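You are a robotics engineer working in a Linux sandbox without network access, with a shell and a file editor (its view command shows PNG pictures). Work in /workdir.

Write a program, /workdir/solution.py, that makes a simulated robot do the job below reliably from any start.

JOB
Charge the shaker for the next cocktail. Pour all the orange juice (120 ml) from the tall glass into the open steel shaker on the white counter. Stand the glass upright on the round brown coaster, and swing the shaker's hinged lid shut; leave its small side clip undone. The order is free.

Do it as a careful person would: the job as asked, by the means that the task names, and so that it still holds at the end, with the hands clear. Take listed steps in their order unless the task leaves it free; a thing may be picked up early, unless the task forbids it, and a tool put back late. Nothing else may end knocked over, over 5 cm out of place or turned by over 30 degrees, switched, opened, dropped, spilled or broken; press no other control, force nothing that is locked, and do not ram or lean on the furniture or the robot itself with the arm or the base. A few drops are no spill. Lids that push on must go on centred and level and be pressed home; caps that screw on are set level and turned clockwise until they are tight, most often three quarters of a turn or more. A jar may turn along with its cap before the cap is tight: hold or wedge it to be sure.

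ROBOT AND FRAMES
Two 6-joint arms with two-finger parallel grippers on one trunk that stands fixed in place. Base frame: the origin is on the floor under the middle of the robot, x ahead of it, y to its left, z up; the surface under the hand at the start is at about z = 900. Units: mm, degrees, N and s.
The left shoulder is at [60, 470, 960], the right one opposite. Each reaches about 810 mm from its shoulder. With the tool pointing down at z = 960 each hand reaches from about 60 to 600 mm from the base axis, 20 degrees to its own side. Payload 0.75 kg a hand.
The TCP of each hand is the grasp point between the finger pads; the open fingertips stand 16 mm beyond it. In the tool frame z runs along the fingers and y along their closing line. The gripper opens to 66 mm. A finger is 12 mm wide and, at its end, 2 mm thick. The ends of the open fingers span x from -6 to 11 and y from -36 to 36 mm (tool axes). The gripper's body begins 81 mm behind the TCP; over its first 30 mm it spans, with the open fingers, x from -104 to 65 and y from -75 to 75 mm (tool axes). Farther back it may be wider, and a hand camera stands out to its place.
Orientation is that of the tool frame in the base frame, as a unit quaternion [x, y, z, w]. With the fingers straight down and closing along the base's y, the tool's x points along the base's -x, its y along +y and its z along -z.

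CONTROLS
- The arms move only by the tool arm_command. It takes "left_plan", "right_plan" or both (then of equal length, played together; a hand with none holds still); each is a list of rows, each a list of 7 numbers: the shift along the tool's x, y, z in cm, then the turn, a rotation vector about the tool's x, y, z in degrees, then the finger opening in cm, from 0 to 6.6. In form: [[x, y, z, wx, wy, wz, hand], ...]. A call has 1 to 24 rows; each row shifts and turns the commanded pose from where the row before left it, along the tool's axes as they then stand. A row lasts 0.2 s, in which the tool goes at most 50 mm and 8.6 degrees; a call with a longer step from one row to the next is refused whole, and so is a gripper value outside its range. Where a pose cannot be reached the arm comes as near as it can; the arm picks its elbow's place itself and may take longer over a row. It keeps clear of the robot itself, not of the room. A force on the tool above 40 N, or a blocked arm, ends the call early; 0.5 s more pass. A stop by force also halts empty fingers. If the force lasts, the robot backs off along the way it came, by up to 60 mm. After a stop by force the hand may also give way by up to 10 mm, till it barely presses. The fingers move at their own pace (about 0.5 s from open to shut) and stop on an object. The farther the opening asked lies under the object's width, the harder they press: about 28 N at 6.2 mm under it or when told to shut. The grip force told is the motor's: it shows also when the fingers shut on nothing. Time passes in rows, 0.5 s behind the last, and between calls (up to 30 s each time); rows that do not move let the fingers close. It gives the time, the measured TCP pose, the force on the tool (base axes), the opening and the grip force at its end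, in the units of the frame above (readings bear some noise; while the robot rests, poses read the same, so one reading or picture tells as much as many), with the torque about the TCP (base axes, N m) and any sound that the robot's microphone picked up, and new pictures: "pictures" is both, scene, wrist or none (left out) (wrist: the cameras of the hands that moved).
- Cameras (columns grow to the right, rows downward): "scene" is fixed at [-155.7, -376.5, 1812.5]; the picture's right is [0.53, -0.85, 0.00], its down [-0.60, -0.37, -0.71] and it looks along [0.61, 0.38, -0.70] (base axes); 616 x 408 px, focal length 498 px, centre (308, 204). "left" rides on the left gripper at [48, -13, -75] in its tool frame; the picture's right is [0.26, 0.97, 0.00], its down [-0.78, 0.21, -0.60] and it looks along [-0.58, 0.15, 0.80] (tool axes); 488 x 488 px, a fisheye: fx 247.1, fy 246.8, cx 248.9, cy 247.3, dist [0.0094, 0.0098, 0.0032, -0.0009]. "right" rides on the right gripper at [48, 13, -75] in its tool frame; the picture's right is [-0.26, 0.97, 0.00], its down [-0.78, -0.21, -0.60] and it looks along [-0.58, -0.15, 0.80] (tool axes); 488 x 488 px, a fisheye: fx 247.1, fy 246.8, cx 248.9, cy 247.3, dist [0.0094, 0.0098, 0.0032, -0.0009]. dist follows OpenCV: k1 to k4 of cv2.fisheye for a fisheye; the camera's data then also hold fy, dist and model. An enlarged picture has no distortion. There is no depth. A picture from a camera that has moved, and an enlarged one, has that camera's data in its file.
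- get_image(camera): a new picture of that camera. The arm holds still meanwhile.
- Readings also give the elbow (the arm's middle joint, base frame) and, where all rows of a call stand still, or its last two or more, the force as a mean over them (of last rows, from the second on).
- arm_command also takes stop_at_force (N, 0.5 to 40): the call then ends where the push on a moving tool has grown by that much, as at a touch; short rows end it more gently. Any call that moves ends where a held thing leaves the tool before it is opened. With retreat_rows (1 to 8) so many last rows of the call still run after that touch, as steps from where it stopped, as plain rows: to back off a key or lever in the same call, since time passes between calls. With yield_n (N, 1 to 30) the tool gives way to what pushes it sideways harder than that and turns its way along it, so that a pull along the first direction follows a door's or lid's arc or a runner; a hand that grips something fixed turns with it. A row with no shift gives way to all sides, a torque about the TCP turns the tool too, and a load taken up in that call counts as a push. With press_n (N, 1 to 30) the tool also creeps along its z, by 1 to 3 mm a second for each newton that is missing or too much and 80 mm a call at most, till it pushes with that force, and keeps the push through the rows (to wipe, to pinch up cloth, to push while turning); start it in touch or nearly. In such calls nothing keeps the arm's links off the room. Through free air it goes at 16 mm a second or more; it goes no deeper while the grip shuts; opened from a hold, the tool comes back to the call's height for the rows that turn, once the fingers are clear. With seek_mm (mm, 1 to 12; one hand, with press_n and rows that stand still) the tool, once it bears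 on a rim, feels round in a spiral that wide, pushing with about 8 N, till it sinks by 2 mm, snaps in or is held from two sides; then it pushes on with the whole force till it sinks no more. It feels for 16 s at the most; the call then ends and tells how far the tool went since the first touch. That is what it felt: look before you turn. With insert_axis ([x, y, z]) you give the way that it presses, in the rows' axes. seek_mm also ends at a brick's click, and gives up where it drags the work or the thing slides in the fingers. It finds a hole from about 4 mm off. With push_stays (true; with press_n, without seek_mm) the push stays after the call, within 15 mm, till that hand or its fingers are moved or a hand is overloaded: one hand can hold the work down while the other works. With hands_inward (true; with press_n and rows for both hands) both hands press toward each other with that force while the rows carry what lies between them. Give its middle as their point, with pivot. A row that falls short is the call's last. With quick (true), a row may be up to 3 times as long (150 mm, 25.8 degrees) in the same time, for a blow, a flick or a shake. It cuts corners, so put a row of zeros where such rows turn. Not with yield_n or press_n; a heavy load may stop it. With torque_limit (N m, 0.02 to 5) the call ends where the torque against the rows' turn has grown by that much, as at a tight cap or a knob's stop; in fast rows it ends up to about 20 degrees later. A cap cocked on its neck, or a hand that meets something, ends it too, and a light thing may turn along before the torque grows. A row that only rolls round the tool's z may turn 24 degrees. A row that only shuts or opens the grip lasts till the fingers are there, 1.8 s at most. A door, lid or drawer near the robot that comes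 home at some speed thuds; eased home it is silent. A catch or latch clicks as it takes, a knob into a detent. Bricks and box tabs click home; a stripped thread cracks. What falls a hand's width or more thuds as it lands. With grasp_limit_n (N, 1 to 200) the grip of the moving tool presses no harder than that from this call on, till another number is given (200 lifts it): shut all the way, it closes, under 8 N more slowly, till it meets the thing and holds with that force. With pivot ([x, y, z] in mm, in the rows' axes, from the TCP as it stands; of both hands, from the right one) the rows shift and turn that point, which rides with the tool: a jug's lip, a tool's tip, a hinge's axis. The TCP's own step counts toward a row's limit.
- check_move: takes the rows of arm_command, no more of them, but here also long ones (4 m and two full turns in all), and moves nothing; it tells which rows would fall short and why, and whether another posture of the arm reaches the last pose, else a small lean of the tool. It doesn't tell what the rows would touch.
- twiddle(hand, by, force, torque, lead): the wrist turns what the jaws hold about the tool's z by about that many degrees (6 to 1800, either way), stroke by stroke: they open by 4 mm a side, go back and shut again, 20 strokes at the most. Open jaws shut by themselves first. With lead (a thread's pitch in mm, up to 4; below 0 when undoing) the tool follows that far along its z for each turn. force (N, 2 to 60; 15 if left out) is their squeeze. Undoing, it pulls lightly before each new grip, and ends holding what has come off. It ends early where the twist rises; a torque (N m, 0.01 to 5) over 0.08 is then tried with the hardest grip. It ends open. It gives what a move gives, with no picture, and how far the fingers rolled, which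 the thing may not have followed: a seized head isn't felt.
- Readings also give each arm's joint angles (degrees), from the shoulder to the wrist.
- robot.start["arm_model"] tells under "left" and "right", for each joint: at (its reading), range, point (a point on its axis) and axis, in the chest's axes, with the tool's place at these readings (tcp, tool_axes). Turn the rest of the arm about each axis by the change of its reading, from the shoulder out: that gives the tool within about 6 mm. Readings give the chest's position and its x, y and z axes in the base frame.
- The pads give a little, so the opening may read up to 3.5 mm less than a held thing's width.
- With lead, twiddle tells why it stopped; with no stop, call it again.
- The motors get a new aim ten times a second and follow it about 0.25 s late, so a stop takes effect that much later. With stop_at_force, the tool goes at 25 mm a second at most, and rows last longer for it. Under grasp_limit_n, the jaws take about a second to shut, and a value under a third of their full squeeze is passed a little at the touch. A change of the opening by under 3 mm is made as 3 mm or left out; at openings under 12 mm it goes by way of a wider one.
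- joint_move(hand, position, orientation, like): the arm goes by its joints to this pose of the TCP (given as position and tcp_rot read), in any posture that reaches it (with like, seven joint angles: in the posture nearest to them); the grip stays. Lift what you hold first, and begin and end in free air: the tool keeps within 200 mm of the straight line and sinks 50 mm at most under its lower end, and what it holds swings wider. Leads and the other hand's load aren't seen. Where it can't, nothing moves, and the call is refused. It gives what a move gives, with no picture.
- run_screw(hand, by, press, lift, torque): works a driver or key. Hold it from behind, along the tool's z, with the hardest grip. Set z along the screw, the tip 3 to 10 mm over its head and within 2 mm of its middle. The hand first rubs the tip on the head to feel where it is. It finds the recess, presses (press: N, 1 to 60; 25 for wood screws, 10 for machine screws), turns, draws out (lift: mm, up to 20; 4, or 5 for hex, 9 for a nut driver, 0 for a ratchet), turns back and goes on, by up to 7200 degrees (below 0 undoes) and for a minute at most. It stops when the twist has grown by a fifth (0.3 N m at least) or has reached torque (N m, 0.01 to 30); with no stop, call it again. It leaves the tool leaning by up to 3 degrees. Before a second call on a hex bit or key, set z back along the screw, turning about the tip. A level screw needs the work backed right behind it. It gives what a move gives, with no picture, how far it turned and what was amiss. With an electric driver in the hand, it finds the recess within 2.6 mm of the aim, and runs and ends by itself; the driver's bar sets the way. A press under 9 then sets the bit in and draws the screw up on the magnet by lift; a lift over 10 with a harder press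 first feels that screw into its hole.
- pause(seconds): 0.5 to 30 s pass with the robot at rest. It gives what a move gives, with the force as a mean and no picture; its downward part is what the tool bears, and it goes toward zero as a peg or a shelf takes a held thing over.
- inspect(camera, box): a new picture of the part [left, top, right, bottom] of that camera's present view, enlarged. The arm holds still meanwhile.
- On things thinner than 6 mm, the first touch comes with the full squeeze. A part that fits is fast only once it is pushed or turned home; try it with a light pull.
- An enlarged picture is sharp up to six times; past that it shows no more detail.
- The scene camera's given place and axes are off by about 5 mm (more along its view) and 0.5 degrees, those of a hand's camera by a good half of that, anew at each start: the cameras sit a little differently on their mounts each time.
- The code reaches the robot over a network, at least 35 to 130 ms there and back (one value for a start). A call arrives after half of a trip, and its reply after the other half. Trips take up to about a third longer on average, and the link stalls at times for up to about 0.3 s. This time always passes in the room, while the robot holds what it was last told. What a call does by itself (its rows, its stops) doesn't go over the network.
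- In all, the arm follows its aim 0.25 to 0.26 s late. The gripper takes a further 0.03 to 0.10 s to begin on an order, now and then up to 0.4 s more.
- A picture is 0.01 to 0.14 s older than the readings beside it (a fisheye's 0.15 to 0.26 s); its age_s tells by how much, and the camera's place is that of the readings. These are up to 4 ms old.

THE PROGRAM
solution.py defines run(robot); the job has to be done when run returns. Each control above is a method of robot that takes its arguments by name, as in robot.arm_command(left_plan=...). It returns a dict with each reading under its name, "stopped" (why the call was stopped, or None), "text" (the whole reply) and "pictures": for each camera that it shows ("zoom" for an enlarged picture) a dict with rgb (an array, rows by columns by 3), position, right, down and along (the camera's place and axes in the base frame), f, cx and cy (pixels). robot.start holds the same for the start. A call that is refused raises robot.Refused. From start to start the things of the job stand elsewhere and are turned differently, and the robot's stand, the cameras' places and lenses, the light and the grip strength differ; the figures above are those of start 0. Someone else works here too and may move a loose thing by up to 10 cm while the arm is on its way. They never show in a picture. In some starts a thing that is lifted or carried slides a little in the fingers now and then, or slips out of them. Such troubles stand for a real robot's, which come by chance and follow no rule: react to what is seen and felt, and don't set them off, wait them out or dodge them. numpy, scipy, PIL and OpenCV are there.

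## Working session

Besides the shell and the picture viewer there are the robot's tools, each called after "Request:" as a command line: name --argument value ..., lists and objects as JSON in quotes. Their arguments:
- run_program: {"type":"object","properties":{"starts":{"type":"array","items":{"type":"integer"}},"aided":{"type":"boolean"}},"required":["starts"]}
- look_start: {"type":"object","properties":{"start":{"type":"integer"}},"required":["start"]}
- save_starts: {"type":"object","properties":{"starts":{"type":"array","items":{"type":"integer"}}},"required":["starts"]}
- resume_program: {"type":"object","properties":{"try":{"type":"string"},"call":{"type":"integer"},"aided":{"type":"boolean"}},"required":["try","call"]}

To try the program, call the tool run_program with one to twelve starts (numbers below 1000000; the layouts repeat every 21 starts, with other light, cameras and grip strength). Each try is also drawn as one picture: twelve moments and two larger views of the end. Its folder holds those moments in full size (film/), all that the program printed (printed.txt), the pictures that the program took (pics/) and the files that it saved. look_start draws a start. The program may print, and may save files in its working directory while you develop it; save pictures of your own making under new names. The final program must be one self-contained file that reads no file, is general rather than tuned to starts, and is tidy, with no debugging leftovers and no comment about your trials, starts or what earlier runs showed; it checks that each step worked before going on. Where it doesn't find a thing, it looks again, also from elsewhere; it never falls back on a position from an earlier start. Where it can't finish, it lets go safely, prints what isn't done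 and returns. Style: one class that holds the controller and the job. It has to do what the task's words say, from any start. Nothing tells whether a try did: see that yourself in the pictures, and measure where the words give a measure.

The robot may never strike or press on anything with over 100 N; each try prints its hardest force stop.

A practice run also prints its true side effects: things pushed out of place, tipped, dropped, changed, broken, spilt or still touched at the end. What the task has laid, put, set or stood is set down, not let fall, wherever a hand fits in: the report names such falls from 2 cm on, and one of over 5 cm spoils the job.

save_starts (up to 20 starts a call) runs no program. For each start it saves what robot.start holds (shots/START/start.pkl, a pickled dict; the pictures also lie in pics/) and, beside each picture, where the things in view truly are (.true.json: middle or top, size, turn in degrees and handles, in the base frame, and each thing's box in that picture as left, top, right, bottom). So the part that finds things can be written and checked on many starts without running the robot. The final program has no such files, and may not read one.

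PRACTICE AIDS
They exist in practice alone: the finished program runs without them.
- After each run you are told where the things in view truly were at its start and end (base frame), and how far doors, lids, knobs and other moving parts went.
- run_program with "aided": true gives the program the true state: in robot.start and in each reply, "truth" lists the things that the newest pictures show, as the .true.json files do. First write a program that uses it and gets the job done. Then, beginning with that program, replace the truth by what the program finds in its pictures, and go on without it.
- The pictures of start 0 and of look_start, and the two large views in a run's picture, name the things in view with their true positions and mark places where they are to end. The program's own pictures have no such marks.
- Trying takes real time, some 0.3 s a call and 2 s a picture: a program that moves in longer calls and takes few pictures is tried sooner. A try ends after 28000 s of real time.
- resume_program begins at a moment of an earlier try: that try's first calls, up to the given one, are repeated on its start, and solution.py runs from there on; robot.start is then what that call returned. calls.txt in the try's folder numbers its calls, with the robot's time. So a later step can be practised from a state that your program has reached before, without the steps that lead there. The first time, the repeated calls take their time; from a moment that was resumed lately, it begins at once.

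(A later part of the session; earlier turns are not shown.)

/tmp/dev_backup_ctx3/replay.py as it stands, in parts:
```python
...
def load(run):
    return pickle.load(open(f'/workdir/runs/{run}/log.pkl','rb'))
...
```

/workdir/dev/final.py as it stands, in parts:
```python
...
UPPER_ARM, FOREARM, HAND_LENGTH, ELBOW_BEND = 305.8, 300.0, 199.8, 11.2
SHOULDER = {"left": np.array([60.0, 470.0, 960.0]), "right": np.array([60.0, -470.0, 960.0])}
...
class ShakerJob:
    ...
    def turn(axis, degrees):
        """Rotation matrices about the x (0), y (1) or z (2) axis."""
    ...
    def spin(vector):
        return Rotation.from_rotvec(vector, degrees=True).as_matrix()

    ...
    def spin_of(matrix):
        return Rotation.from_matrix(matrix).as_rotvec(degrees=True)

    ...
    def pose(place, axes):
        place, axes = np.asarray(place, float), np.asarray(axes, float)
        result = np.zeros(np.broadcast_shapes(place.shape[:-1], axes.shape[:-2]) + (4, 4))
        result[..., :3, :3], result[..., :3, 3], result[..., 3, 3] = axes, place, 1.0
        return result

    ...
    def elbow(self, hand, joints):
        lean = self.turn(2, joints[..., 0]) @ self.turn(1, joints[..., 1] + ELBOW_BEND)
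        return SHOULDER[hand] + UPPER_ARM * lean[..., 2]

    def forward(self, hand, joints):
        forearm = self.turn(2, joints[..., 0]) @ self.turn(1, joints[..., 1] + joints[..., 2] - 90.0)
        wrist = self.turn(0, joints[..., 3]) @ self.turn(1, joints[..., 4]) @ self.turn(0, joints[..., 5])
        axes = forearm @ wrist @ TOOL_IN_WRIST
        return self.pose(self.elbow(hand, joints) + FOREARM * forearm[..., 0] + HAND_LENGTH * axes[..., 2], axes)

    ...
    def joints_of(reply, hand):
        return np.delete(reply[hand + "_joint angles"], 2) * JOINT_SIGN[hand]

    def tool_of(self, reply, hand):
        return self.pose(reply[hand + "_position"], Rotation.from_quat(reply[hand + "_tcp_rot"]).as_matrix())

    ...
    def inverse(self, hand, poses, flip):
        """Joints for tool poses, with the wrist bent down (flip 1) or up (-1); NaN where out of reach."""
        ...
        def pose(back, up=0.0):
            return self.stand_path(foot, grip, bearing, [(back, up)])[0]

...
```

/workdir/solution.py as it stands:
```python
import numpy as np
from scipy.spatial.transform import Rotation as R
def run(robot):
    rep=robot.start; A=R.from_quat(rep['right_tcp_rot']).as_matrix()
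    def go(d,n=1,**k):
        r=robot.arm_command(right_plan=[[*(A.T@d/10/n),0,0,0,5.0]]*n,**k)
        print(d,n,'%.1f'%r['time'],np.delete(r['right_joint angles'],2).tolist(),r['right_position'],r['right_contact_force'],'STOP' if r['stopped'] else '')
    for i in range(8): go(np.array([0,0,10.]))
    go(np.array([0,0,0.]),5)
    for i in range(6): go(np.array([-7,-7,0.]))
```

Request:
resume_program --try "013_start19" --call 24

```text
start 19: the program ran to its end; ended at 36 s after 15 calls; force stops 0; side effects: highball is still touched; picture: runs/014_start19/film.png
truly, at the start (base frame, mm): tall glass middle [547.0, 30.0, 975.0], turned -109.0 degrees; left steel shaker middle [363.0, 128.0, 982.0], turned -140.0 degrees; coaster middle [484.0, -94.0, 903.0], turned -126.0 degrees; left steel shaker lid middle [399.0, 84.0, 1115.0], turned to 95.0 degrees (shut 0.0, open 105.0); spirit measure middle [450.0, 348.0, 944.0], turned -90.0 degrees; left steel shaker clip middle [286.0, 148.0, 1039.0], turned to 50.0 degrees (shut 0.0, open 50.0)
truly, at the end (base frame, mm): tall glass middle [511.0, -10.0, 1020.0], turned -110.0 degrees; left steel shaker middle [363.0, 128.0, 982.0], turned -140.0 degrees; coaster middle [484.0, -94.0, 903.0], turned -126.0 degrees; left steel shaker lid middle [399.0, 84.0, 1115.0], turned to 95.0 degrees (shut 0.0, open 105.0); left steel shaker clip middle [286.0, 148.0, 1039.0], turned to 50.0 degrees (shut 0.0, open 50.0); spirit measure middle [450.0, 348.0, 944.0], turned -90.0 degrees
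truly, parts that move: left steel shaker lid turns from 0 (shut) to 105 (open) degrees: 95 at the start, 95 to 95 on the way, 95 at the end; left steel shaker clip turns from 0 (shut) to 50 (open) degrees: 50 at the start, 50 to 50 on the way, 50 at the end
[ 0.  0. 10.] 1 24.1 [52.8, 44.5, 73.4, 51.3, -33.1, -44.4] [549.7, 34.3, 974.7] [-4.0, -4.2, -2.2] 
[ 0.  0. 10.] 1 24.9 [52.8, 44.2, 73.2, 52.9, -32.3, -46.0] [549.6, 34.3, 974.9] [-0.2, 1.0, -5.6] 
[ 0.  0. 10.] 1 25.7 [52.8, 43.9, 73.1, 54.8, -31.4, -48.0] [549.3, 34.1, 975.1] [-0.9, -0.7, -8.6] 
[ 0.  0. 10.] 1 26.5 [52.8, 43.6, 72.9, 56.7, -30.6, -50.3] [549.3, 34.2, 975.5] [-1.1, -0.4, -10.2] 
[ 0.  0. 10.] 1 27.2 [52.8, 43.5, 72.3, 58.9, -29.8, -53.0] [550.1, 34.4, 976.4] [-0.9, -0.9, -11.9] 
[ 0.  0. 10.] 1 28.0 [52.8, 42.9, 71.7, 61.4, -29.5, -55.9] [551.4, 33.6, 985.2] [-1.6, 0.9, -13.4] 
[ 0.  0. 10.] 1 28.8 [52.8, 41.8, 71.3, 63.6, -29.0, -58.4] [551.3, 33.3, 996.8] [-0.3, 0.6, -13.4] 
[ 0.  0. 10.] 1 29.6 [52.8, 41.3, 70.3, 66.0, -28.3, -61.1] [551.8, 34.7, 1006.7] [-0.9, 0.4, -14.2] 
[0. 0. 0.] 5 31.1 [52.8, 41.2, 70.2, 66.1, -28.3, -61.2] [551.9, 34.6, 1008.4] [0.7, 0.5, -14.1] 
[-7. -7.  0.] 1 31.9 [52.8, 39.2, 72.7, 64.1, -28.6, -58.8] [546.6, 30.0, 1015.6] [18.5, 21.7, -9.9] 
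[-7. -7.  0.] 1 32.7 [53.0, 37.3, 76.1, 62.0, -29.4, -56.4] [539.7, 23.2, 1016.9] [17.1, 20.6, -9.6] 
[-7. -7.  0.] 1 33.5 [53.3, 35.5, 79.3, 60.2, -30.3, -54.2] [532.4, 16.9, 1017.5] [16.9, 20.1, -9.3] 
[-7. -7.  0.] 1 34.2 [53.3, 33.6, 82.7, 58.1, -31.2, -51.6] [525.6, 8.7, 1017.6] [15.8, 19.9, -9.9] 
[-7. -7.  0.] 1 35.0 [53.5, 31.7, 85.8, 56.5, -32.0, -49.7] [518.6, 1.3, 1018.6] [15.0, 19.2, -10.4] 
[-7. -7.  0.] 1 35.8 [53.6, 30.1, 88.6, 55.0, -32.7, -47.9] [512.5, -5.7, 1019.7] [15.2, 18.9, -10.1]
```

```bash
cd /workdir/dev; python - <<'EOF'
from replay import *
D=load('013_start19')
rows=np.round(D['calls'][24][1]['right_plan'],4).tolist()
open('../solution.py','w').write('''import numpy as np
ROWS=np.array(%r)
def run(robot):
    def go(rows,**k):
        r=robot.arm_command(right_plan=np.array(rows).tolist(),**k)
        print(len(rows),'%%.1f'%%r['time'],np.delete(r['right_joint angles'],2).tolist(),r['right_position'],r['right_contact_force'],r['right_torque'],(r['stopped'] or '')[:20])
        return r
    Z=[0,0,0,0,0,0,5.]
    for i in range(0,10,2): go(ROWS[i:i+2])
    go([Z]*3)
    B=ROWS[::-1]*[-1,-1,-1,-1,-1,-1,1]
    go(B)
    r=go(list(ROWS)+[Z]*6)
    print(r['text'])
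    go([Z]*3)
'''%rows)
print(np.round(rows,2))
EOF
```

```text
[[-0.63  0.06 -0.05 -0.1  -0.49  0.22  5.  ]
 [-1.26  0.11 -0.11 -0.19 -0.97  0.43  5.  ]
 [-1.26  0.11 -0.11 -0.19 -0.97  0.43  5.  ]
 [-1.26  0.11 -0.1  -0.18 -0.95  0.42  5.  ]
 [-1.26 -0.06 -0.04  0.31  0.05 -0.03  5.  ]
 [-1.26 -0.04 -0.07  0.21  0.05 -0.    5.  ]
 [-1.26 -0.02 -0.11  0.11  0.04  0.02  5.  ]
 [-1.27  0.   -0.14  0.01  0.02  0.05  5.  ]
 [-1.28  0.02 -0.17 -0.09 -0.01  0.06  5.  ]
 [-0.64  0.02 -0.09 -0.08 -0.01  0.04  5.  ]]
```

Request:
resume_program --try "013_start19" --call 24

```text
start 19: the program ran to its end; ended at 37 s after 9 calls; force stops 1, the hardest at 40 N; side effects: highball is still touched; picture: runs/015_start19/film.png
truly, at the start (base frame, mm): tall glass middle [547.0, 30.0, 975.0], turned -109.0 degrees; left steel shaker middle [363.0, 128.0, 982.0], turned -140.0 degrees; coaster middle [484.0, -94.0, 903.0], turned -126.0 degrees; left steel shaker lid middle [399.0, 84.0, 1115.0], turned to 95.0 degrees (shut 0.0, open 105.0); spirit measure middle [450.0, 348.0, 944.0], turned -90.0 degrees; left steel shaker clip middle [286.0, 148.0, 1039.0], turned to 50.0 degrees (shut 0.0, open 50.0)
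truly, at the end (base frame, mm): tall glass middle [549.0, 35.0, 976.0], turned -110.0 degrees; left steel shaker middle [363.0, 128.0, 982.0], turned -140.0 degrees; coaster middle [484.0, -94.0, 903.0], turned -126.0 degrees; left steel shaker lid middle [399.0, 84.0, 1115.0], turned to 95.0 degrees (shut 0.0, open 105.0); spirit measure middle [450.0, 348.0, 944.0], turned -90.0 degrees; left steel shaker clip middle [286.0, 148.0, 1039.0], turned to 50.0 degrees (shut 0.0, open 50.0)
truly, parts that move: left steel shaker lid turns from 0 (shut) to 105 (open) degrees: 95 at the start, 95 to 95 on the way, 95 at the end; left steel shaker clip turns from 0 (shut) to 50 (open) degrees: 50 at the start, 50 to 50 on the way, 50 at the end
2 24.3 [52.9, 44.5, 73.5, 50.9, -33.6, -43.7] [549.2, 34.0, 974.7] [-10.4, -12.5, -4.0] [0.08, -0.25, -0.13] 
2 25.3 [52.9, 44.5, 73.4, 50.5, -33.2, -43.4] [548.6, 35.5, 975.7] [-1.0, -0.9, -11.3] [0.05, 0.11, -0.07] 
2 26.4 [52.9, 44.3, 72.3, 55.4, -31.8, -49.2] [550.4, 35.6, 977.0] [7.2, 8.6, -21.3] [0.09, -0.28, -0.22] 
2 27.7 [52.9, 44.2, 71.2, 59.9, -30.1, -54.0] [551.5, 36.4, 976.3] [5.0, 5.4, 1.3] [0.09, -0.12, -0.16] stopped in row 2 (ri
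2 28.6 [53.0, 44.0, 70.8, 62.8, -29.2, -57.8] [550.9, 37.3, 976.5] [2.4, 3.3, -6.1] [0.12, -0.38, -0.25] 
3 29.8 [53.0, 43.9, 70.8, 63.0, -29.0, -58.0] [550.9, 37.3, 976.6] [3.4, 4.0, -7.2] [-0.02, -0.37, -0.26] 
10 32.4 [52.9, 45.9, 72.3, 48.8, -35.2, -42.1] [551.8, 37.3, 974.0] [-9.6, -14.3, 32.1] [0.13, 0.39, 0.53] 
16 36.2 [53.1, 44.2, 70.4, 63.6, -29.3, -58.4] [550.5, 38.3, 975.3] [2.6, 2.7, -9.3] [0.11, -0.32, -0.27] 
time: 36.2
left_position: [300.2, 470.5, 1157.8]
left_tcp_rot: [0.001, 1.0, 0.0, -0.005]
left_contact_force: [-0.6, -0.1, 0.5]
left_mean force: [-0.67, -0.01, -0.2]
left_torque: [-0.02, -0.04, 0.0]
left_width: 66.0
left_gripper_force: 0.1
left_joint angles: [-0.1, -19.2, 0.0, 90.8, 0.0, 109.0, -0.2]
left_elbow: [17.0, 469.9, 1263.0]
right_position: [550.5, 38.3, 975.3]
right_tcp_rot: [-0.194, 0.738, 0.134, 0.632]
right_contact_force: [2.6, 2.7, -9.3]
right_mean force: [1.9, 3.3, -7.96]
right_torque: [0.11, -0.32, -0.27]
right_width: 58.0
right_gripper_force: 25.3
right_joint angles: [53.1, 44.2, 0.0, 70.4, 63.6, -29.3, -58.4]
right_elbow: [211.0, -268.0, 1132.9]
right joints allow a turn about the tool's z of: [230.0, -110.0]
chest position: [-0.1, -0.1, 959.9]
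chest axes: [[1.0, 0.0, -0.0001], [0.0, 1.0, 0.0], [0.0001, 0.0, 1.0]]
stops so far: 1, the hardest at 40 N
3 37.4 [53.1, 44.2, 70.4, 63.7, -29.2, -58.6] [550.4, 38.4, 975.4] [3.4, 5.2, -8.0] [0.02, -0.3, -0.3]
```

```bash
cd /workdir/dev; cat > mkexp.py <<'EOF'
from replay import *
run,call,h,body=sys.argv[1],int(sys.argv[2]),sys.argv[3],open(sys.argv[4]).read()
D=load(run)
class R: start=D['start']
J=ShakerJob(R); C=J.tool_of(D['start'],h)
for name,k,rep in D['calls'][:call]:
    if name=='arm_command' and h+'_plan' in k:
        for row in k[h+'_plan']: C=C@J.pose(np.array(row[:3])*10,J.spin(row[3:6]))
        if rep['stopped']: C=J.tool_of(rep,h)
        q=J.inverse(h,C,1 if J.joints_of(rep,h)[4]>0 else -1); op=row[6]
src=open('final.py').read()+'''
def run(robot):
    J=ShakerJob.__new__(ShakerJob); h=%r; S=dict(q=np.array(%r),op=%r)
    np.set_printoptions(precision=1,suppress=True,linewidth=200)
    def rows(aims):
        T=J.forward(h,np.vstack([S['q'],aims])); st=np.linalg.inv(T[:-1])@T[1:]
        return np.column_stack([st[:,:3,3]/10,J.spin_of(st[:,:3,:3]),[S['op']]*len(st)]).tolist()
    def go(dq,n=1,**k):
        aims=S['q']+np.outer(np.arange(1,n+1)/n,dq)
        r=robot.arm_command(**{h+'_plan':rows(aims)},**k); q=J.joints_of(r,h)
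        S['q']=q if r['stopped'] else aims[-1]
        P=J.forward(h,q); wc=P[:3,3]-HAND_LENGTH*P[:3,2]; F=np.array(r[h+'_contact_force']); ax=J.turn(2,q[0])[:,1]
        ts=np.cross(wc-SHOULDER[h],F)@ax/1e3; te=np.cross(wc-J.elbow(h,q),F)@ax/1e3
        print(np.array(dq),n,'q',q,'lag',(q-aims[-1])[1:3],'z',r[h+'_position'][2],'F',F,'ts %%.1f te %%.1f'%%(ts,te),(r['stopped'] or '')[:18])
        return r
'''%(h,q.round(3).tolist(),op)+body
open('../solution.py','w').write(src)
EOF
cat > /tmp/body.py <<'EOF'
    for i in range(8): go([0,-1,0,0,0,0])
    go([0,8,0,0,0,0],8)
    for i in range(3): go([0,-2.5,0,0,0,0],2)
EOF
python mkexp.py 013_start19 24 right /tmp/body.py
```

```text
(no output)
```

Request:
resume_program --try "013_start19" --call 24

```text
start 19: the program ran to its end; ended at 35 s after 12 calls; force stops 1, the hardest at 40 N; side effects: highball is still touched; picture: runs/016_start19/film.png
truly, at the start (base frame, mm): tall glass middle [547.0, 30.0, 975.0], turned -109.0 degrees; left steel shaker middle [363.0, 128.0, 982.0], turned -140.0 degrees; coaster middle [484.0, -94.0, 903.0], turned -126.0 degrees; left steel shaker lid middle [399.0, 84.0, 1115.0], turned to 95.0 degrees (shut 0.0, open 105.0); spirit measure middle [450.0, 348.0, 944.0], turned -90.0 degrees; left steel shaker clip middle [286.0, 148.0, 1039.0], turned to 50.0 degrees (shut 0.0, open 50.0)
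truly, at the end (base frame, mm): tall glass middle [548.0, 31.0, 977.0], turned -109.0 degrees; left steel shaker middle [363.0, 128.0, 982.0], turned -140.0 degrees; coaster middle [484.0, -94.0, 903.0], turned -126.0 degrees; left steel shaker lid middle [399.0, 84.0, 1115.0], turned to 95.0 degrees (shut 0.0, open 105.0); spirit measure middle [450.0, 348.0, 944.0], turned -90.0 degrees; left steel shaker clip middle [286.0, 148.0, 1039.0], turned to 50.0 degrees (shut 0.0, open 50.0)
truly, parts that move: left steel shaker lid turns from 0 (shut) to 105 (open) degrees: 95 at the start, 95 to 95 on the way, 95 at the end; left steel shaker clip turns from 0 (shut) to 50 (open) degrees: 50 at the start, 50 to 50 on the way, 50 at the end
[ 0 -1  0  0  0  0] 1 q [ 52.9  44.5  73.5  51.1 -33.7 -44. ] lag [1.1 0.3] z 974.7 F [-7.8 -9.3 -1.2] ts 0.2 te 2.0 
[ 0 -1  0  0  0  0] 1 q [ 52.9  44.5  73.5  51.2 -33.6 -43.9] lag [2.1 0.3] z 974.7 F [ 2.9  5.7 -6.1] ts 3.4 te 0.7 
[ 0 -1  0  0  0  0] 1 q [ 52.9  44.5  73.5  51.  -33.6 -43.8] lag [3.1 0.3] z 975.2 F [ 7.1  9.1 -9.3] ts 5.2 te 0.8 
[ 0 -1  0  0  0  0] 1 q [ 52.9  44.   73.5  50.6 -33.6 -43.1] lag [3.6 0.3] z 980.9 F [ 15.4  20.  -10.8] ts 6.5 te -0.6 
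[ 0 -1  0  0  0  0] 1 q [ 52.8  43.4  73.6  50.2 -33.5 -43. ] lag [4.  0.4] z 989.2 F [ 13.9  18.9 -11.2] ts 6.7 te -0.2 
[ 0 -1  0  0  0  0] 1 q [ 52.8  42.   73.6  51.3 -33.5 -44.1] lag [3.6 0.4] z 1004.5 F [  8.9  11.1 -12.5] ts 7.2 te 1.5 
[ 0 -1  0  0  0  0] 1 q [ 52.8  40.8  73.6  50.9 -33.6 -43.5] lag [3.4 0.4] z 1018.8 F [ 14.3  17.2 -10.7] ts 6.9 te 0.2 
[ 0 -1  0  0  0  0] 1 q [ 52.8  39.9  73.7  50.4 -33.6 -43.2] lag [3.5 0.5] z 1029.5 F [14.9 19.6 -9.9] ts 6.8 te -0.2 
[0 8 0 0 0 0] 8 q [ 52.7  44.5  73.7  50.3 -33.6 -43.2] lag [0.1 0.5] z 974.5 F [-12.  -15.3   3.7] ts -2.5 te 1.8 
[ 0.  -2.5  0.   0.   0.   0. ] 2 q [ 52.8  44.5  73.5  51.1 -33.6 -43.8] lag [2.6 0.3] z 975.0 F [-1.9  0.5 -7.2] ts 3.7 te 2.0 
[ 0.  -2.5  0.   0.   0.   0. ] 2 q [ 52.9  44.3  73.5  51.  -33.4 -43.7] lag [4.9 0.3] z 976.6 F [ 11.3  15.  -19.1] ts 10.5 te 2.4 
[ 0.  -2.5  0.   0.   0.   0. ] 2 q [ 52.8  44.3  73.5  50.8 -33.2 -43.5] lag [7.4 0.3] z 976.8 F [ 2.3  3.5 -2.5] ts 1.4 te 0.1 stopped in row 2 (
```

```bash
cd /workdir/dev; cat > /tmp/body.py <<'EOF'
    for i in range(7): go([0,-1,0,0,0,0])
    for i in range(2): go([0,-2.5,0,0,0,0],2)
    for n in (20,10,6,4):
        go([0,9,0,0,0,0],10); go([0,-4,0,0,0,0],10); go([0,-5,0,0,0,0],n)
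EOF
python mkexp.py 013_start19 24 right /tmp/body.py
```

```text
(no output)
```

Request:
resume_program --try "013_start19" --call 24

```text
start 19: the program ran to its end; ended at 62 s after 21 calls; force stops 0; side effects: highball is still touched; picture: runs/017_start19/film.png
truly, at the start (base frame, mm): tall glass middle [547.0, 30.0, 975.0], turned -109.0 degrees; left steel shaker middle [363.0, 128.0, 982.0], turned -140.0 degrees; coaster middle [484.0, -94.0, 903.0], turned -126.0 degrees; left steel shaker lid middle [399.0, 84.0, 1115.0], turned to 95.0 degrees (shut 0.0, open 105.0); spirit measure middle [450.0, 348.0, 944.0], turned -90.0 degrees; left steel shaker clip middle [286.0, 148.0, 1039.0], turned to 50.0 degrees (shut 0.0, open 50.0)
truly, at the end (base frame, mm): tall glass middle [543.0, 22.0, 1076.0], turned -110.0 degrees; left steel shaker middle [363.0, 128.0, 982.0], turned -140.0 degrees; coaster middle [484.0, -94.0, 903.0], turned -126.0 degrees; left steel shaker lid middle [399.0, 84.0, 1115.0], turned to 95.0 degrees (shut 0.0, open 105.0); left steel shaker clip middle [286.0, 148.0, 1039.0], turned to 50.0 degrees (shut 0.0, open 50.0); spirit measure middle [450.0, 348.0, 944.0], turned -90.0 degrees
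truly, parts that move: left steel shaker lid turns from 0 (shut) to 105 (open) degrees: 95 at the start, 95 to 95 on the way, 95 at the end; left steel shaker clip turns from 0 (shut) to 50 (open) degrees: 50 at the start, 50 to 50 on the way, 50 at the end
. ] lag [1.1 0.3] z 974.7 F [-7.8 -9.3 -1.2] ts 0.2 te 2.0 
[ 0 -1  0  0  0  0] 1 q [ 52.9  44.5  73.5  51.2 -33.6 -43.9] lag [2.1 0.3] z 974.7 F [ 2.9  5.7 -6.1] ts 3.4 te 0.7 
[ 0 -1  0  0  0  0] 1 q [ 52.9  44.5  73.5  51.  -33.6 -43.8] lag [3.1 0.3] z 975.2 F [ 7.1  9.1 -9.3] ts 5.2 te 0.8 
[ 0 -1  0  0  0  0] 1 q [ 52.9  44.   73.5  50.6 -33.6 -43.1] lag [3.6 0.3] z 980.9 F [ 15.4  20.  -10.8] ts 6.5 te -0.6 
[ 0 -1  0  0  0  0] 1 q [ 52.8  43.4  73.6  50.2 -33.5 -43. ] lag [4.  0.4] z 989.2 F [ 13.9  18.9 -11.2] ts 6.7 te -0.2 
[ 0 -1  0  0  0  0] 1 q [ 52.8  42.   73.6  51.3 -33.5 -44.1] lag [3.6 0.4] z 1004.5 F [  8.9  11.1 -12.5] ts 7.2 te 1.5 
[ 0 -1  0  0  0  0] 1 q [ 52.8  40.8  73.6  50.9 -33.6 -43.5] lag [3.4 0.4] z 1018.8 F [ 14.3  17.2 -10.7] ts 6.9 te 0.2 
[ 0.  -2.5  0.   0.   0.   0. ] 2 q [ 52.9  38.5  73.6  50.6 -33.6 -43.2] lag [3.6 0.4] z 1047.5 F [ 10.9  15.4 -10.5] ts 7.0 te 0.8 
[ 0.  -2.5  0.   0.   0.   0. ] 2 q [ 52.9  35.9  73.6  50.9 -33.6 -43.5] lag [3.5 0.4] z 1077.3 F [  8.9  10.6 -11.8] ts 7.5 te 2.0 
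[0 9 0 0 0 0] 10 q [ 52.8  42.1  73.6  51.1 -33.4 -44. ] lag [0.7 0.4] z 1002.9 F [-11.7 -12.9  -0.8] ts -0.5 te 2.5 
[ 0 -4  0  0  0  0] 10 q [ 52.8  41.1  73.5  51.1 -33.3 -43.8] lag [3.7 0.3] z 1015.0 F [  8.5  10.1 -12.2] ts 7.1 te 1.7 
[ 0 -5  0  0  0  0] 20 q [ 52.9  36.   73.5  50.5 -33.4 -43.3] lag [3.6 0.3] z 1078.1 F [13.7 18.2 -8.7] ts 6.9 te 0.2 
[0 9 0 0 0 0] 10 q [ 52.8  42.2  73.5  50.8 -33.5 -43.6] lag [0.8 0.3] z 1002.4 F [-13.1 -16.8   0.1] ts -1.2 te 2.7 
[ 0 -4  0  0  0  0] 10 q [ 52.8  41.   73.4  51.2 -33.5 -44. ] lag [3.6 0.2] z 1017.8 F [  9.1  14.2 -13.2] ts 7.9 te 1.5 
[ 0 -5  0  0  0  0] 10 q [ 52.9  35.9  73.5  51.1 -33.4 -44. ] lag [3.5 0.3] z 1078.2 F [  7.5  10.7 -12.8] ts 7.9 te 2.3 
[0 9 0 0 0 0] 10 q [ 52.8  41.7  73.5  51.  -33.5 -43.9] lag [0.3 0.3] z 1008.2 F [-3.8 -4.3 -0.5] ts -0.1 te 0.9 
[ 0 -4  0  0  0  0] 10 q [ 52.8  41.1  73.5  50.7 -33.3 -43.9] lag [3.7 0.3] z 1016.4 F [  7.8  11.2 -12.2] ts 7.1 te 1.6 
[ 0 -5  0  0  0  0] 6 q [ 52.8  36.1  73.4  51.2 -33.3 -44.1] lag [3.7 0.2] z 1075.9 F [  5.4   6.5 -12.6] ts 7.3 te 2.7 
[0 9 0 0 0 0] 10 q [ 52.8  42.1  73.4  50.9 -33.5 -44. ] lag [0.7 0.2] z 1004.9 F [ -9.6 -11.7  -1.2] ts -0.2 te 2.3 
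[ 0 -4  0  0  0  0] 10 q [ 52.8  41.   73.3  51.3 -33.3 -44.3] lag [3.6 0.1] z 1017.3 F [  8.2  10.6 -13.2] ts 7.7 te 2.0 
[ 0 -5  0  0  0  0] 4 q [ 52.8  36.1  73.3  51.6 -33.3 -44.4] lag [3.7 0.1] z 1076.5 F [  6.9   7.2 -10.7] ts 6.5 te 2.0
```

```bash
cd /workdir/dev; cat > /tmp/body.py <<'EOF'
    for i in range(7): go([0,-1,0,0,0,0])
    go([0,-5,0,0,0,0],5); go([0,9,0,0,0,0],10)
    for i in range(3): go([0,-2.5,0,0,0,0],2)
    print('---')
    go([0,10.5,0,0,0,0],10); go([0,-8,0,0,0,0],20)
    go([0,8,0,0,0,0],10); go([0,-8,0,0,0,0],12)
    go([0,8,0,0,0,0],10); go([0,-8,0,0,0,0],8)
    S['op']=6.6; go([0,0,0,0,0,0],4)
    for i in range(3): go([0,-2.5,0,0,0,0],2)
EOF
python mkexp.py 013_start19 24 right /tmp/body.py
```

```text
(no output)
```

Request:
resume_program --try "013_start19" --call 24

```text
start 19: the program ran to its end; ended at 58 s after 22 calls; force stops 1, the hardest at 40 N; side effects: none; picture: runs/018_start19/film.png
truly, at the start (base frame, mm): tall glass middle [547.0, 30.0, 975.0], turned -109.0 degrees; left steel shaker middle [363.0, 128.0, 982.0], turned -140.0 degrees; coaster middle [484.0, -94.0, 903.0], turned -126.0 degrees; left steel shaker lid middle [399.0, 84.0, 1115.0], turned to 95.0 degrees (shut 0.0, open 105.0); spirit measure middle [450.0, 348.0, 944.0], turned -90.0 degrees; left steel shaker clip middle [286.0, 148.0, 1039.0], turned to 50.0 degrees (shut 0.0, open 50.0)
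truly, at the end (base frame, mm): tall glass middle [547.0, 29.0, 975.0], turned -109.0 degrees; left steel shaker middle [363.0, 128.0, 982.0], turned -140.0 degrees; coaster middle [484.0, -94.0, 903.0], turned -126.0 degrees; left steel shaker lid middle [399.0, 84.0, 1115.0], turned to 95.0 degrees (shut 0.0, open 105.0); left steel shaker clip middle [286.0, 148.0, 1039.0], turned to 50.0 degrees (shut 0.0, open 50.0); spirit measure middle [450.0, 348.0, 944.0], turned -90.0 degrees
truly, parts that move: left steel shaker lid turns from 0 (shut) to 105 (open) degrees: 95 at the start, 95 to 95 on the way, 95 at the end; left steel shaker clip turns from 0 (shut) to 50 (open) degrees: 50 at the start, 50 to 50 on the way, 50 at the end

[ 0 -1  0  0  0  0] 1 q [ 52.9  44.5  73.5  51.  -33.6 -43.7] lag [3.1 0.3] z 975.3 F [ 7.1  8.8 -9.5] ts 5.3 te 0.9 
[ 0 -1  0  0  0  0] 1 q [ 52.9  43.9  73.5  50.9 -33.6 -43.7] lag [3.5 0.3] z 981.4 F [ 14.2  19.  -11.5] ts 6.8 te -0.2 
[ 0 -1  0  0  0  0] 1 q [ 52.9  43.1  73.6  51.  -33.4 -43.7] lag [3.7 0.4] z 991.4 F [  9.4  13.3 -11.9] ts 6.9 te 1.0 
[ 0 -1  0  0  0  0] 1 q [ 52.8  41.9  73.6  50.3 -33.4 -43. ] lag [3.5 0.4] z 1006.2 F [ 14.5  18.8 -10.5] ts 6.7 te -0.2 
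[ 0 -1  0  0  0  0] 1 q [ 52.9  40.7  73.6  51.2 -33.4 -43.6] lag [3.3 0.4] z 1019.4 F [ 14.3  17.6 -11.3] ts 7.3 te 0.3 
[ 0 -5  0  0  0  0] 5 q [ 52.9  35.9  73.8  50.9 -33.6 -43.3] lag [3.5 0.6] z 1077.0 F [  7.5  11.4 -11.5] ts 7.3 te 1.9 
[0 9 0 0 0 0] 10 q [ 52.7  41.8  73.8  51.  -33.6 -43.6] lag [0.4 0.6] z 1005.9 F [-2.5 -4.7  0.5] ts -0.5 te 0.5 
[ 0.  -2.5  0.   0.   0.   0. ] 2 q [ 52.8  41.8  73.8  51.  -33.6 -43.8] lag [2.9 0.6] z 1005.9 F [ 1.3  2.  -9.6] ts 5.1 te 2.3 
[ 0.  -2.5  0.   0.   0.   0. ] 2 q [ 52.8  40.1  73.7  51.  -33.6 -43.8] lag [3.7 0.5] z 1026.6 F [  2.7   3.3 -12.3] ts 6.6 te 2.9 
[ 0.  -2.5  0.   0.   0.   0. ] 2 q [ 52.8  37.5  73.7  51.  -33.5 -43.8] lag [3.6 0.5] z 1057.8 F [ 10.8  12.5 -10.5] ts 6.9 te 1.1 
---
[ 0.  10.5  0.   0.   0.   0. ] 10 q [ 52.8  44.6  73.3  51.5 -33.6 -44.4] lag [0.2 0.1] z 974.7 F [-13.3 -16.5   3.8] ts -2.6 te 2.0 
[ 0 -8  0  0  0  0] 20 q [ 52.8  39.9  73.5  51.2 -33.4 -43.8] lag [3.5 0.3] z 1030.2 F [  9.5  14.7 -11.3] ts 7.1 te 1.0 
[0 8 0 0 0 0] 10 q [ 52.8  44.4  73.6  51.4 -33.7 -44.1] lag [0.  0.4] z 974.7 F [-4.7 -6.9  3.4] ts -2.0 te 0.3 
[ 0 -8  0  0  0  0] 12 q [ 52.8  39.6  73.6  51.6 -33.5 -44.3] lag [3.2 0.4] z 1032.2 F [  9.8  14.3 -11.8] ts 7.4 te 1.2 
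[0 8 0 0 0 0] 10 q [ 52.8  44.5  73.5  51.4 -33.6 -44.2] lag [0.1 0.3] z 974.7 F [-13.8 -16.7   3.6] ts -2.5 te 2.1 
[ 0 -8  0  0  0  0] 8 q [ 52.8  44.3  73.4  52.1 -33.2 -44.6] lag [7.9 0.2] z 975.8 F [ 2.5  2.9 -3. ] ts 1.7 te 0.3 stopped in row 8 (
[0 0 0 0 0 0] 4 q [ 52.8  44.3  73.4  51.8 -33.2 -44.4] lag [0. 0.] z 976.3 F [-0.1 -1.9  0.3] ts -0.2 te 0.1 
[ 0.  -2.5  0.   0.   0.   0. ] 2 q [ 52.8  43.6  73.4  51.5 -33.3 -44.3] lag [1.8 0. ] z 985.2 F [ 6.7  8.3 -7.3] ts 4.2 te 0.5 
[ 0.  -2.5  0.   0.   0.   0. ] 2 q [ 52.8  41.   73.4  51.3 -33.3 -44. ] lag [1.7 0. ] z 1017.6 F [11.2 13.1 -5.4] ts 3.9 te -0.7 
[ 0.  -2.5  0.   0.   0.   0. ] 2 q [ 52.9  38.4  73.4  50.9 -33.3 -43.8] lag [1.6 0. ] z 1048.6 F [12.5 14.6 -4. ] ts 3.7 te -1.0
```

```bash
cd /workdir/dev
python - <<'EOF'
from replay import *
D=load('013_start12')
rows=np.round(D['calls'][10][1]['left_plan'],5).tolist()
src=open('final.py').read()+'''
ROWS=%r
def run(robot):
    J=ShakerJob(robot); h='left'
    r=robot.check_move(left_plan=ROWS); print(r)
    def rows(aims):
        T=J.forward(h,np.vstack([J.command[h],aims])); st=np.linalg.inv(T[:-1])@T[1:]
        return np.column_stack([st[:,:3,3]/10,J.spin_of(st[:,:3,:3]),[6.6]*len(st)]).tolist()
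    q0=np.array([-65,-15,120,-26,0,24.]); rate=np.array([-.1,.6,-.3,-.8,-1,.6])
    for step in (8.4,5.,3.):
        out=''
        for ph in np.arange(0,1,.1):
            t=np.arange(-2,3)*step+ph*step
            pre=np.linspace(J.command[h],q0+rate*t[0],13)[1:-1]
            txt=robot.check_move(left_plan=rows(np.vstack([pre,q0+np.outer(t,rate)])))['text']
            out+=' X' if 'short' in txt else ' .'
        print(step,out)
    print(txt)
    r=robot.arm_command(left_plan=ROWS); print(r['text'][-700:],r['stopped'],list(r))
'''%rows
open('../solution.py','w').write(src)
EOF
```

```text
(no output)
```

Request:
run_program --starts '[12]' --aided true

```text
start 12: the program ran to its end; ended at 8 s after 32 calls; force stops 0; side effects: none; picture: runs/019_start12/film.png
truly, at the start (base frame, mm): tall glass middle [392.0, -120.0, 975.0], turned 50.0 degrees; left steel shaker middle [493.0, 67.0, 982.0], turned -130.0 degrees; coaster middle [545.0, -387.0, 903.0], turned 171.0 degrees; left steel shaker lid middle [536.0, 31.0, 1115.0], turned to 95.0 degrees (shut 0.0, open 105.0); spirit measure middle [364.0, 200.0, 944.0], turned -90.0 degrees; left steel shaker clip middle [414.0, 74.0, 1039.0], turned to 50.0 degrees (shut 0.0, open 50.0)
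truly, at the end (base frame, mm): tall glass middle [392.0, -120.0, 975.0], turned 50.0 degrees; left steel shaker middle [493.0, 67.0, 982.0], turned -130.0 degrees; coaster middle [545.0, -387.0, 903.0], turned 171.0 degrees; left steel shaker lid middle [536.0, 31.0, 1115.0], turned to 95.0 degrees (shut 0.0, open 105.0); left steel shaker clip middle [414.0, 74.0, 1039.0], turned to 50.0 degrees (shut 0.0, open 50.0); spirit measure middle [364.0, 200.0, 944.0], turned -90.0 degrees
truly, parts that move: left steel shaker lid turns from 0 (shut) to 105 (open) degrees: 95 at the start, 95 to 95 on the way, 95 at the end; left steel shaker clip turns from 0 (shut) to 50 (open) degrees: 50 at the start, 50 to 50 on the way, 50 at the end
would fall short': "row 17 (row 17: the arm can't take that pose from this posture; short by 23.0 mm and 3.0 degrees; another posture of the arm reaches the last pose)", 'truth': [{'name': 'tall glass', 'centre': [392.0, -120.0, 975.0], 'size': [64.0, 62.0, 150.0], 'yaw': 50.0, 'tilt': 0, 'foot_top_z': [900.0, 1050.0]}, {'name': 'left steel shaker', 'centre': [493.0, 67.0, 982.0], 'size': [105.0, 117.0, 164.0], 'yaw': -130.0, 'tilt': 0, 'foot_top_z': [900.0, 1064.0]}, {'name': 'coaster', 'centre': [545.0, -387.0, 903.0], 'size': [100.0, 100.0, 6.0], 'yaw': 171.0, 'tilt': 0, 'foot_top_z': [900.0, 906.0]}, {'name': 'left steel shaker lid', 'centre': [536.0, 31.0, 1115.0], 'handles': [[541.0, 27.0, 1177.0]], 'moves': 'turns', 'axis': [0.65, 0.76, 0.0], 'pivot': [532.0, 34.0, 1058.0], 'now': 95.0, 'shut_open': [0.0, 105.0]}, {'name': 'spirit measure', 'centre': [364.0, 200.0, 944.0], 'size': [44.0, 42.0, 88.0], 'yaw': -90.0, 'tilt': 0, 'foot_top_z': [900.0, 988.0]}, {'name': 'left steel shaker clip', 'centre': [414.0, 74.0, 1039.0], 'handles':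 [[396.0, 75.0, 1043.0]], 'moves': 'turns', 'axis': [-0.04, -1.0, 0.0], 'pivot': [435.0, 73.0, 1025.0], 'now': 50.0, 'shut_open': [0.0, 50.0]}], 'pictures': {}}
8.4  X . . X X . X . . .
5.0  . . . . . . . . . .
3.0  . . . . . . . . . .
every row is in reach
ngles: [65.4, -12.8, 0.0, 119.7, 11.4, 0.9, 1.6]
left_elbow: [57.0, 478.0, 1266.0]
left hand out of reach, approached as far as the arm can: row 17 (row 17: the arm can't take that pose from this posture; short by 24.0 mm and 3.0 degrees)
right_position: [300.5, -470.1, 1158.7]
right_tcp_rot: [-0.001, 1.0, -0.001, -0.002]
right_contact_force: [0.5, -0.5, 0.5]
right_torque: [-0.02, 0.04, 0.01]
right_width: 65.9
right_gripper_force: 0.0
right_joint angles: [0.0, -19.3, 0.0, 90.7, -0.1, 108.9, -0.2]
right_elbow: [17.1, -470.1, 1263.1]
left joints allow a turn about the tool's z of: [280.0, -240.0]
chest position: [0.1, -0.2, 960.0]
chest axes: [[1.0, 0.0, 0.0], [0.0, 1.0, 0.0], [0.0, 0.0, 1.0]] None ['stopped', 'text', 'time', 'left_position', 'left_tcp_rot', 'left_contact_force', 'left_torque', 'left_width', 'left_gripper_force', 'left_joint angles', 'left_elbow', 'left hand out of reach, approached as far as the arm can', 'right_position', 'right_tcp_rot', 'right_contact_force', 'right_torque', 'right_width', 'right_gripper_force', 'right_joint angles', 'right_elbow', "left joints allow a turn about the tool's z of", 'chest position', 'chest axes', 'truth', 'pictures']
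```

```bash
cd /workdir/runs; cut -c1-120 013_start21/dev.txt | grep -v "lid read" | awk 'NR<=22 || /search|plan|PRINT|travel|^\[[0-9]* [0-9]*s\] [a-z]/ || (NR>75 && NR<112)' | head -100
```

```text
[0 0s] survey
[0 0s]   fit fingers left m 0.98 sh 1.00 su 1.0 
[0 0s]   fit fingers right m 0.97 sh 1.00 su 2.1 
[0 0s] search glass shaker coaster measure
[4 0s]   match glass scene 40.0 m 0.91 sh 1.00 err [ -7 -12   0] tilt 0/0
[5 0s]   match shaker scene 40.0 m 0.76 sh 1.00 err [ -2 -10   0] yaw -1
[6 0s]   match coaster scene 40.0 m 0.90 sh 0.27 err [ -6 -12   0]
[7 0s]   match coaster right 40.0 m 0.00 sh 0.00 err [-452  294 -900]
[8 0s]   match coaster left 40.0 m 0.00 sh 0.00 err [-452  294 -900]
[9 0s]   match coaster left 40.0 m 0.00 sh 0.00 err [-452  294 -900]
[10 0s]   match measure scene 40.0 m 0.78 sh 1.00 err [ -9 -16   0]
[11 11s]  travel left [-45 -25  85   0  75   0] off [-0.6  0.1 -0.6  0.9  0.4 -0.2]
[14 11s]   match coaster left 40.0 m 0.91 sh 0.55 err [  8 -18   0]
[14 11s] pour_juice
[15 11s]   fit shaker scene m 0.79 sh 1.00 su 0.5 err [ -5 -11  -1] yaw -1
[16 11s]   fit coaster left m 0.90 sh 0.59 su 1.2 err [ 14 -20   0]
[17 11s]   fit glass scene m 0.90 sh 1.00 su 0.4 err [ -7 -12   1] tilt 0/0
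[17 11s]  plan {'cost': 1, 'hand': 'right', 'gap': 21, 'bearing': 37}  [ 37  -8 152   0 -49   0] [ 37   2 129   0 -36   
[17 11s] take_glass
[18 15s]  travel left [  0 -19  91   1 109   1] off [-0.1 -0.2 -0.7  0.1 -0.1  0. ]
[19 20s]  travel right [ 37  -8 152   0 -49   0] off [-0.3 -0.4 -0.5  0.2  0.3 -0.8]
[21 21s]   fit glass right m 0.82 sh 0.89 su 2.4 err [-5 -3  0] tilt 0/0
[39 40s]  plan {'cost': 2, 'hand': 'right', 'gap': 27, 'bearing': 23, 'side': 78, 'offset': 0}  [  47   11   92 -105   2
[40 44s]  travel right [  47   11   92 -105   25  110] off [ 0.1 -0.4 -0.4  0.5 -0.3 -0.8]
[54 72s] stand_glass
[56 72s] search coaster
[64 78s]  travel right [  0 -25 100   0  22   0] off [-0.  -0.2 -0.7 -0.5  0.5  0.4]
[65 82s]  travel left [-45 -25  85   0  75   0] off [-0.9 -0.4  0.4  1.  -0.3 -0.5]
[68 82s]  plan {'cost': 1, 'hand': 'right', 'gap': 28, 'bearing': 4}  [ 46  -9 149  53 -56 -30] [ 35  -6 135  49 -43 -35
[69 85s]  travel left [  0 -19  91   1 109   1] off [ 0.3 -0.5 -0.1  0.  -0.2  0.3]
[70 89s]  travel right [ 35  -6 135  49 -43 -35] off [-0.4 -0.8 -0.8  0.4  0.8 -0.7]
[70 89s] lower_glass
[83 108s]  travel right [ -2 -19  91   2 110   1] off [-0.3 -0.5  0.3 -0.1 -0.6 -0.3]
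[84 108s] search coaster
[92 113s]  travel left [-45 -25  85   0  75   0] off [-0.6 -0.5  0.1  1.  -0.3 -0.5]
[95 113s] shut_lid
[96 113s]  plan {'cost': 3, 'hand': 'left', 'gap': 39, 'bearing': -47, 'pitch': 35} [-26   0  50] [-41   0  90  -9  35  
[98 119s]  travel left [-41   0  90  -9  35  11] off [-0.3 -0.6 -0.3  0.8  0.2 -0.1]
[105 132s]  travel left [  0 -19  91   1 110   2] off [-0.3 -0.6  0.   0.  -0.5 -0.1]
[107 134s] clear_away
[108 134s] search coaster
[113 134s]   match coaster scene 40.0 m 0.91 sh 0.28 err [-6 -5  0]
[114 134s]   match coaster right 40.0 m 0.91 sh 0.28 err [-5 -9  0]
[115 134s]   match coaster scene 40.0 m 0.90 sh 0.28 err [-7 -5  0]
[116 139s]  travel left [-45 -25  85   0  75   0] off [-0.8 -0.4 -0.   1.1 -0.1 -0.3]
[119 139s]   match coaster left 40.0 m 0.91 sh 0.72 err [ -5 -13   0]
[120 139s]   fit shaker scene m 0.65 sh 1.00 su 0.3 err [-3 -2 -1] yaw -1
[120 139s] stand_glass
[121 139s]   fit coaster left m 0.89 sh 0.73 su 0.4 err [ -7 -14   0]
[122 139s]   fit glass left m 0.74 sh 1.00 su 2.5 err [-7 -4  1] tilt 0/0
[122 139s]  plan {'cost': 1, 'hand': 'right', 'gap': 42, 'bearing': 4}  [ 51 -21 148  81 -44 -57] [ 34 -10 129  79 -29 -
[122 139s] take_glass
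[123 143s]  travel left [  0 -20  91   1 110   2] off [-0.3 -0.2 -0.7  0.1 -0.1 -0.1]
[124 148s]  travel right [ 51 -21 148  81 -44 -57] off [-0.5 -0.7 -0.1  0.6  0.2 -1.2]
[126 149s]   fit glass right m 0.61 sh 1.00 su 1.0 err [-6 -4  1] tilt 0/0
[129 153s]   fit glass right m 0.68 sh 1.00 su 0.6 err [-6 -4  1] tilt 0/0
[131 154s]   fit glass right m 0.62 sh 1.00 su 1.5 err [-6 -4  1] tilt 0/0
[136 159s]   fit glass right m 0.64 sh 0.98 su 0.7 err [-6 -4  1] tilt 0/0
[140 164s]   fit glass right m 0.76 sh 0.91 su 0.3 err [-5 -4  0] tilt 0/0
[140 164s]  plan {'cost': 1, 'hand': 'right', 'gap': 51, 'bearing': 6}  [ 47 -19 146  77 -39 -56] [ 37 -12 131  81 -29 -
[141 166s]  travel right [ 37 -12 131  81 -29 -68] off [-0.6  0.2 -0.6 -0.6  0.2  0.3]
[141 166s] lower_glass
[142 166s]   fit glass right m 0.75 sh 0.91 su 0.1 err [-6 -3  0] tilt 1/0
[153 180s]   fit glass right m 0.57 sh 1.00 su 0.5 err [-6 -4  0] tilt 0/0
[154 186s]  travel right [ -1 -19  91   2 111   0] off [ 0.  -0.2 -0.3  0.   0.   0.1]
[155 186s]   fit glass scene m 0.85 sh 0.52 su 1.1 err [-5 -4  1] tilt 0/0
[155 186s] search coaster
[159 186s]   match coaster scene 40.0 m 0.91 sh 0.22 err [-6 -5  0]
[160 186s]   match coaster scene 40.0 m 0.91 sh 0.22 err [-6 -4  0]
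[161 186s]   match coaster right 40.0 m 0.91 sh 0.23 err [-9 -3  0]
[162 186s]   match coaster scene 40.0 m 0.91 sh 0.22 err [-6 -4  0]
[163 190s]  travel left [-45 -25  85   0  75   0] off [-1.1 -0.2 -0.3  1.1 -0.2 -0.6]
[166 190s]   match coaster left 40.0 m 0.91 sh 0.73 err [ -4 -10   0]
[166 190s] clear_away
[167 194s]  travel left [  0 -20  91   1 110   2] off [-0.3 -0.5 -0.7  0.1  0.  -0.2]
[168 194s]   fit glass scene m 0.84 sh 0.51 su 0.4 err [-5 -4  1] tilt 0/0
[168 194s] search coaster
[176 199s]  travel left [-45 -25  85   0  75   0] off [-1.1 -0.1 -0.4  1.   0.3 -0.6]
[180 199s] cpu 22
```

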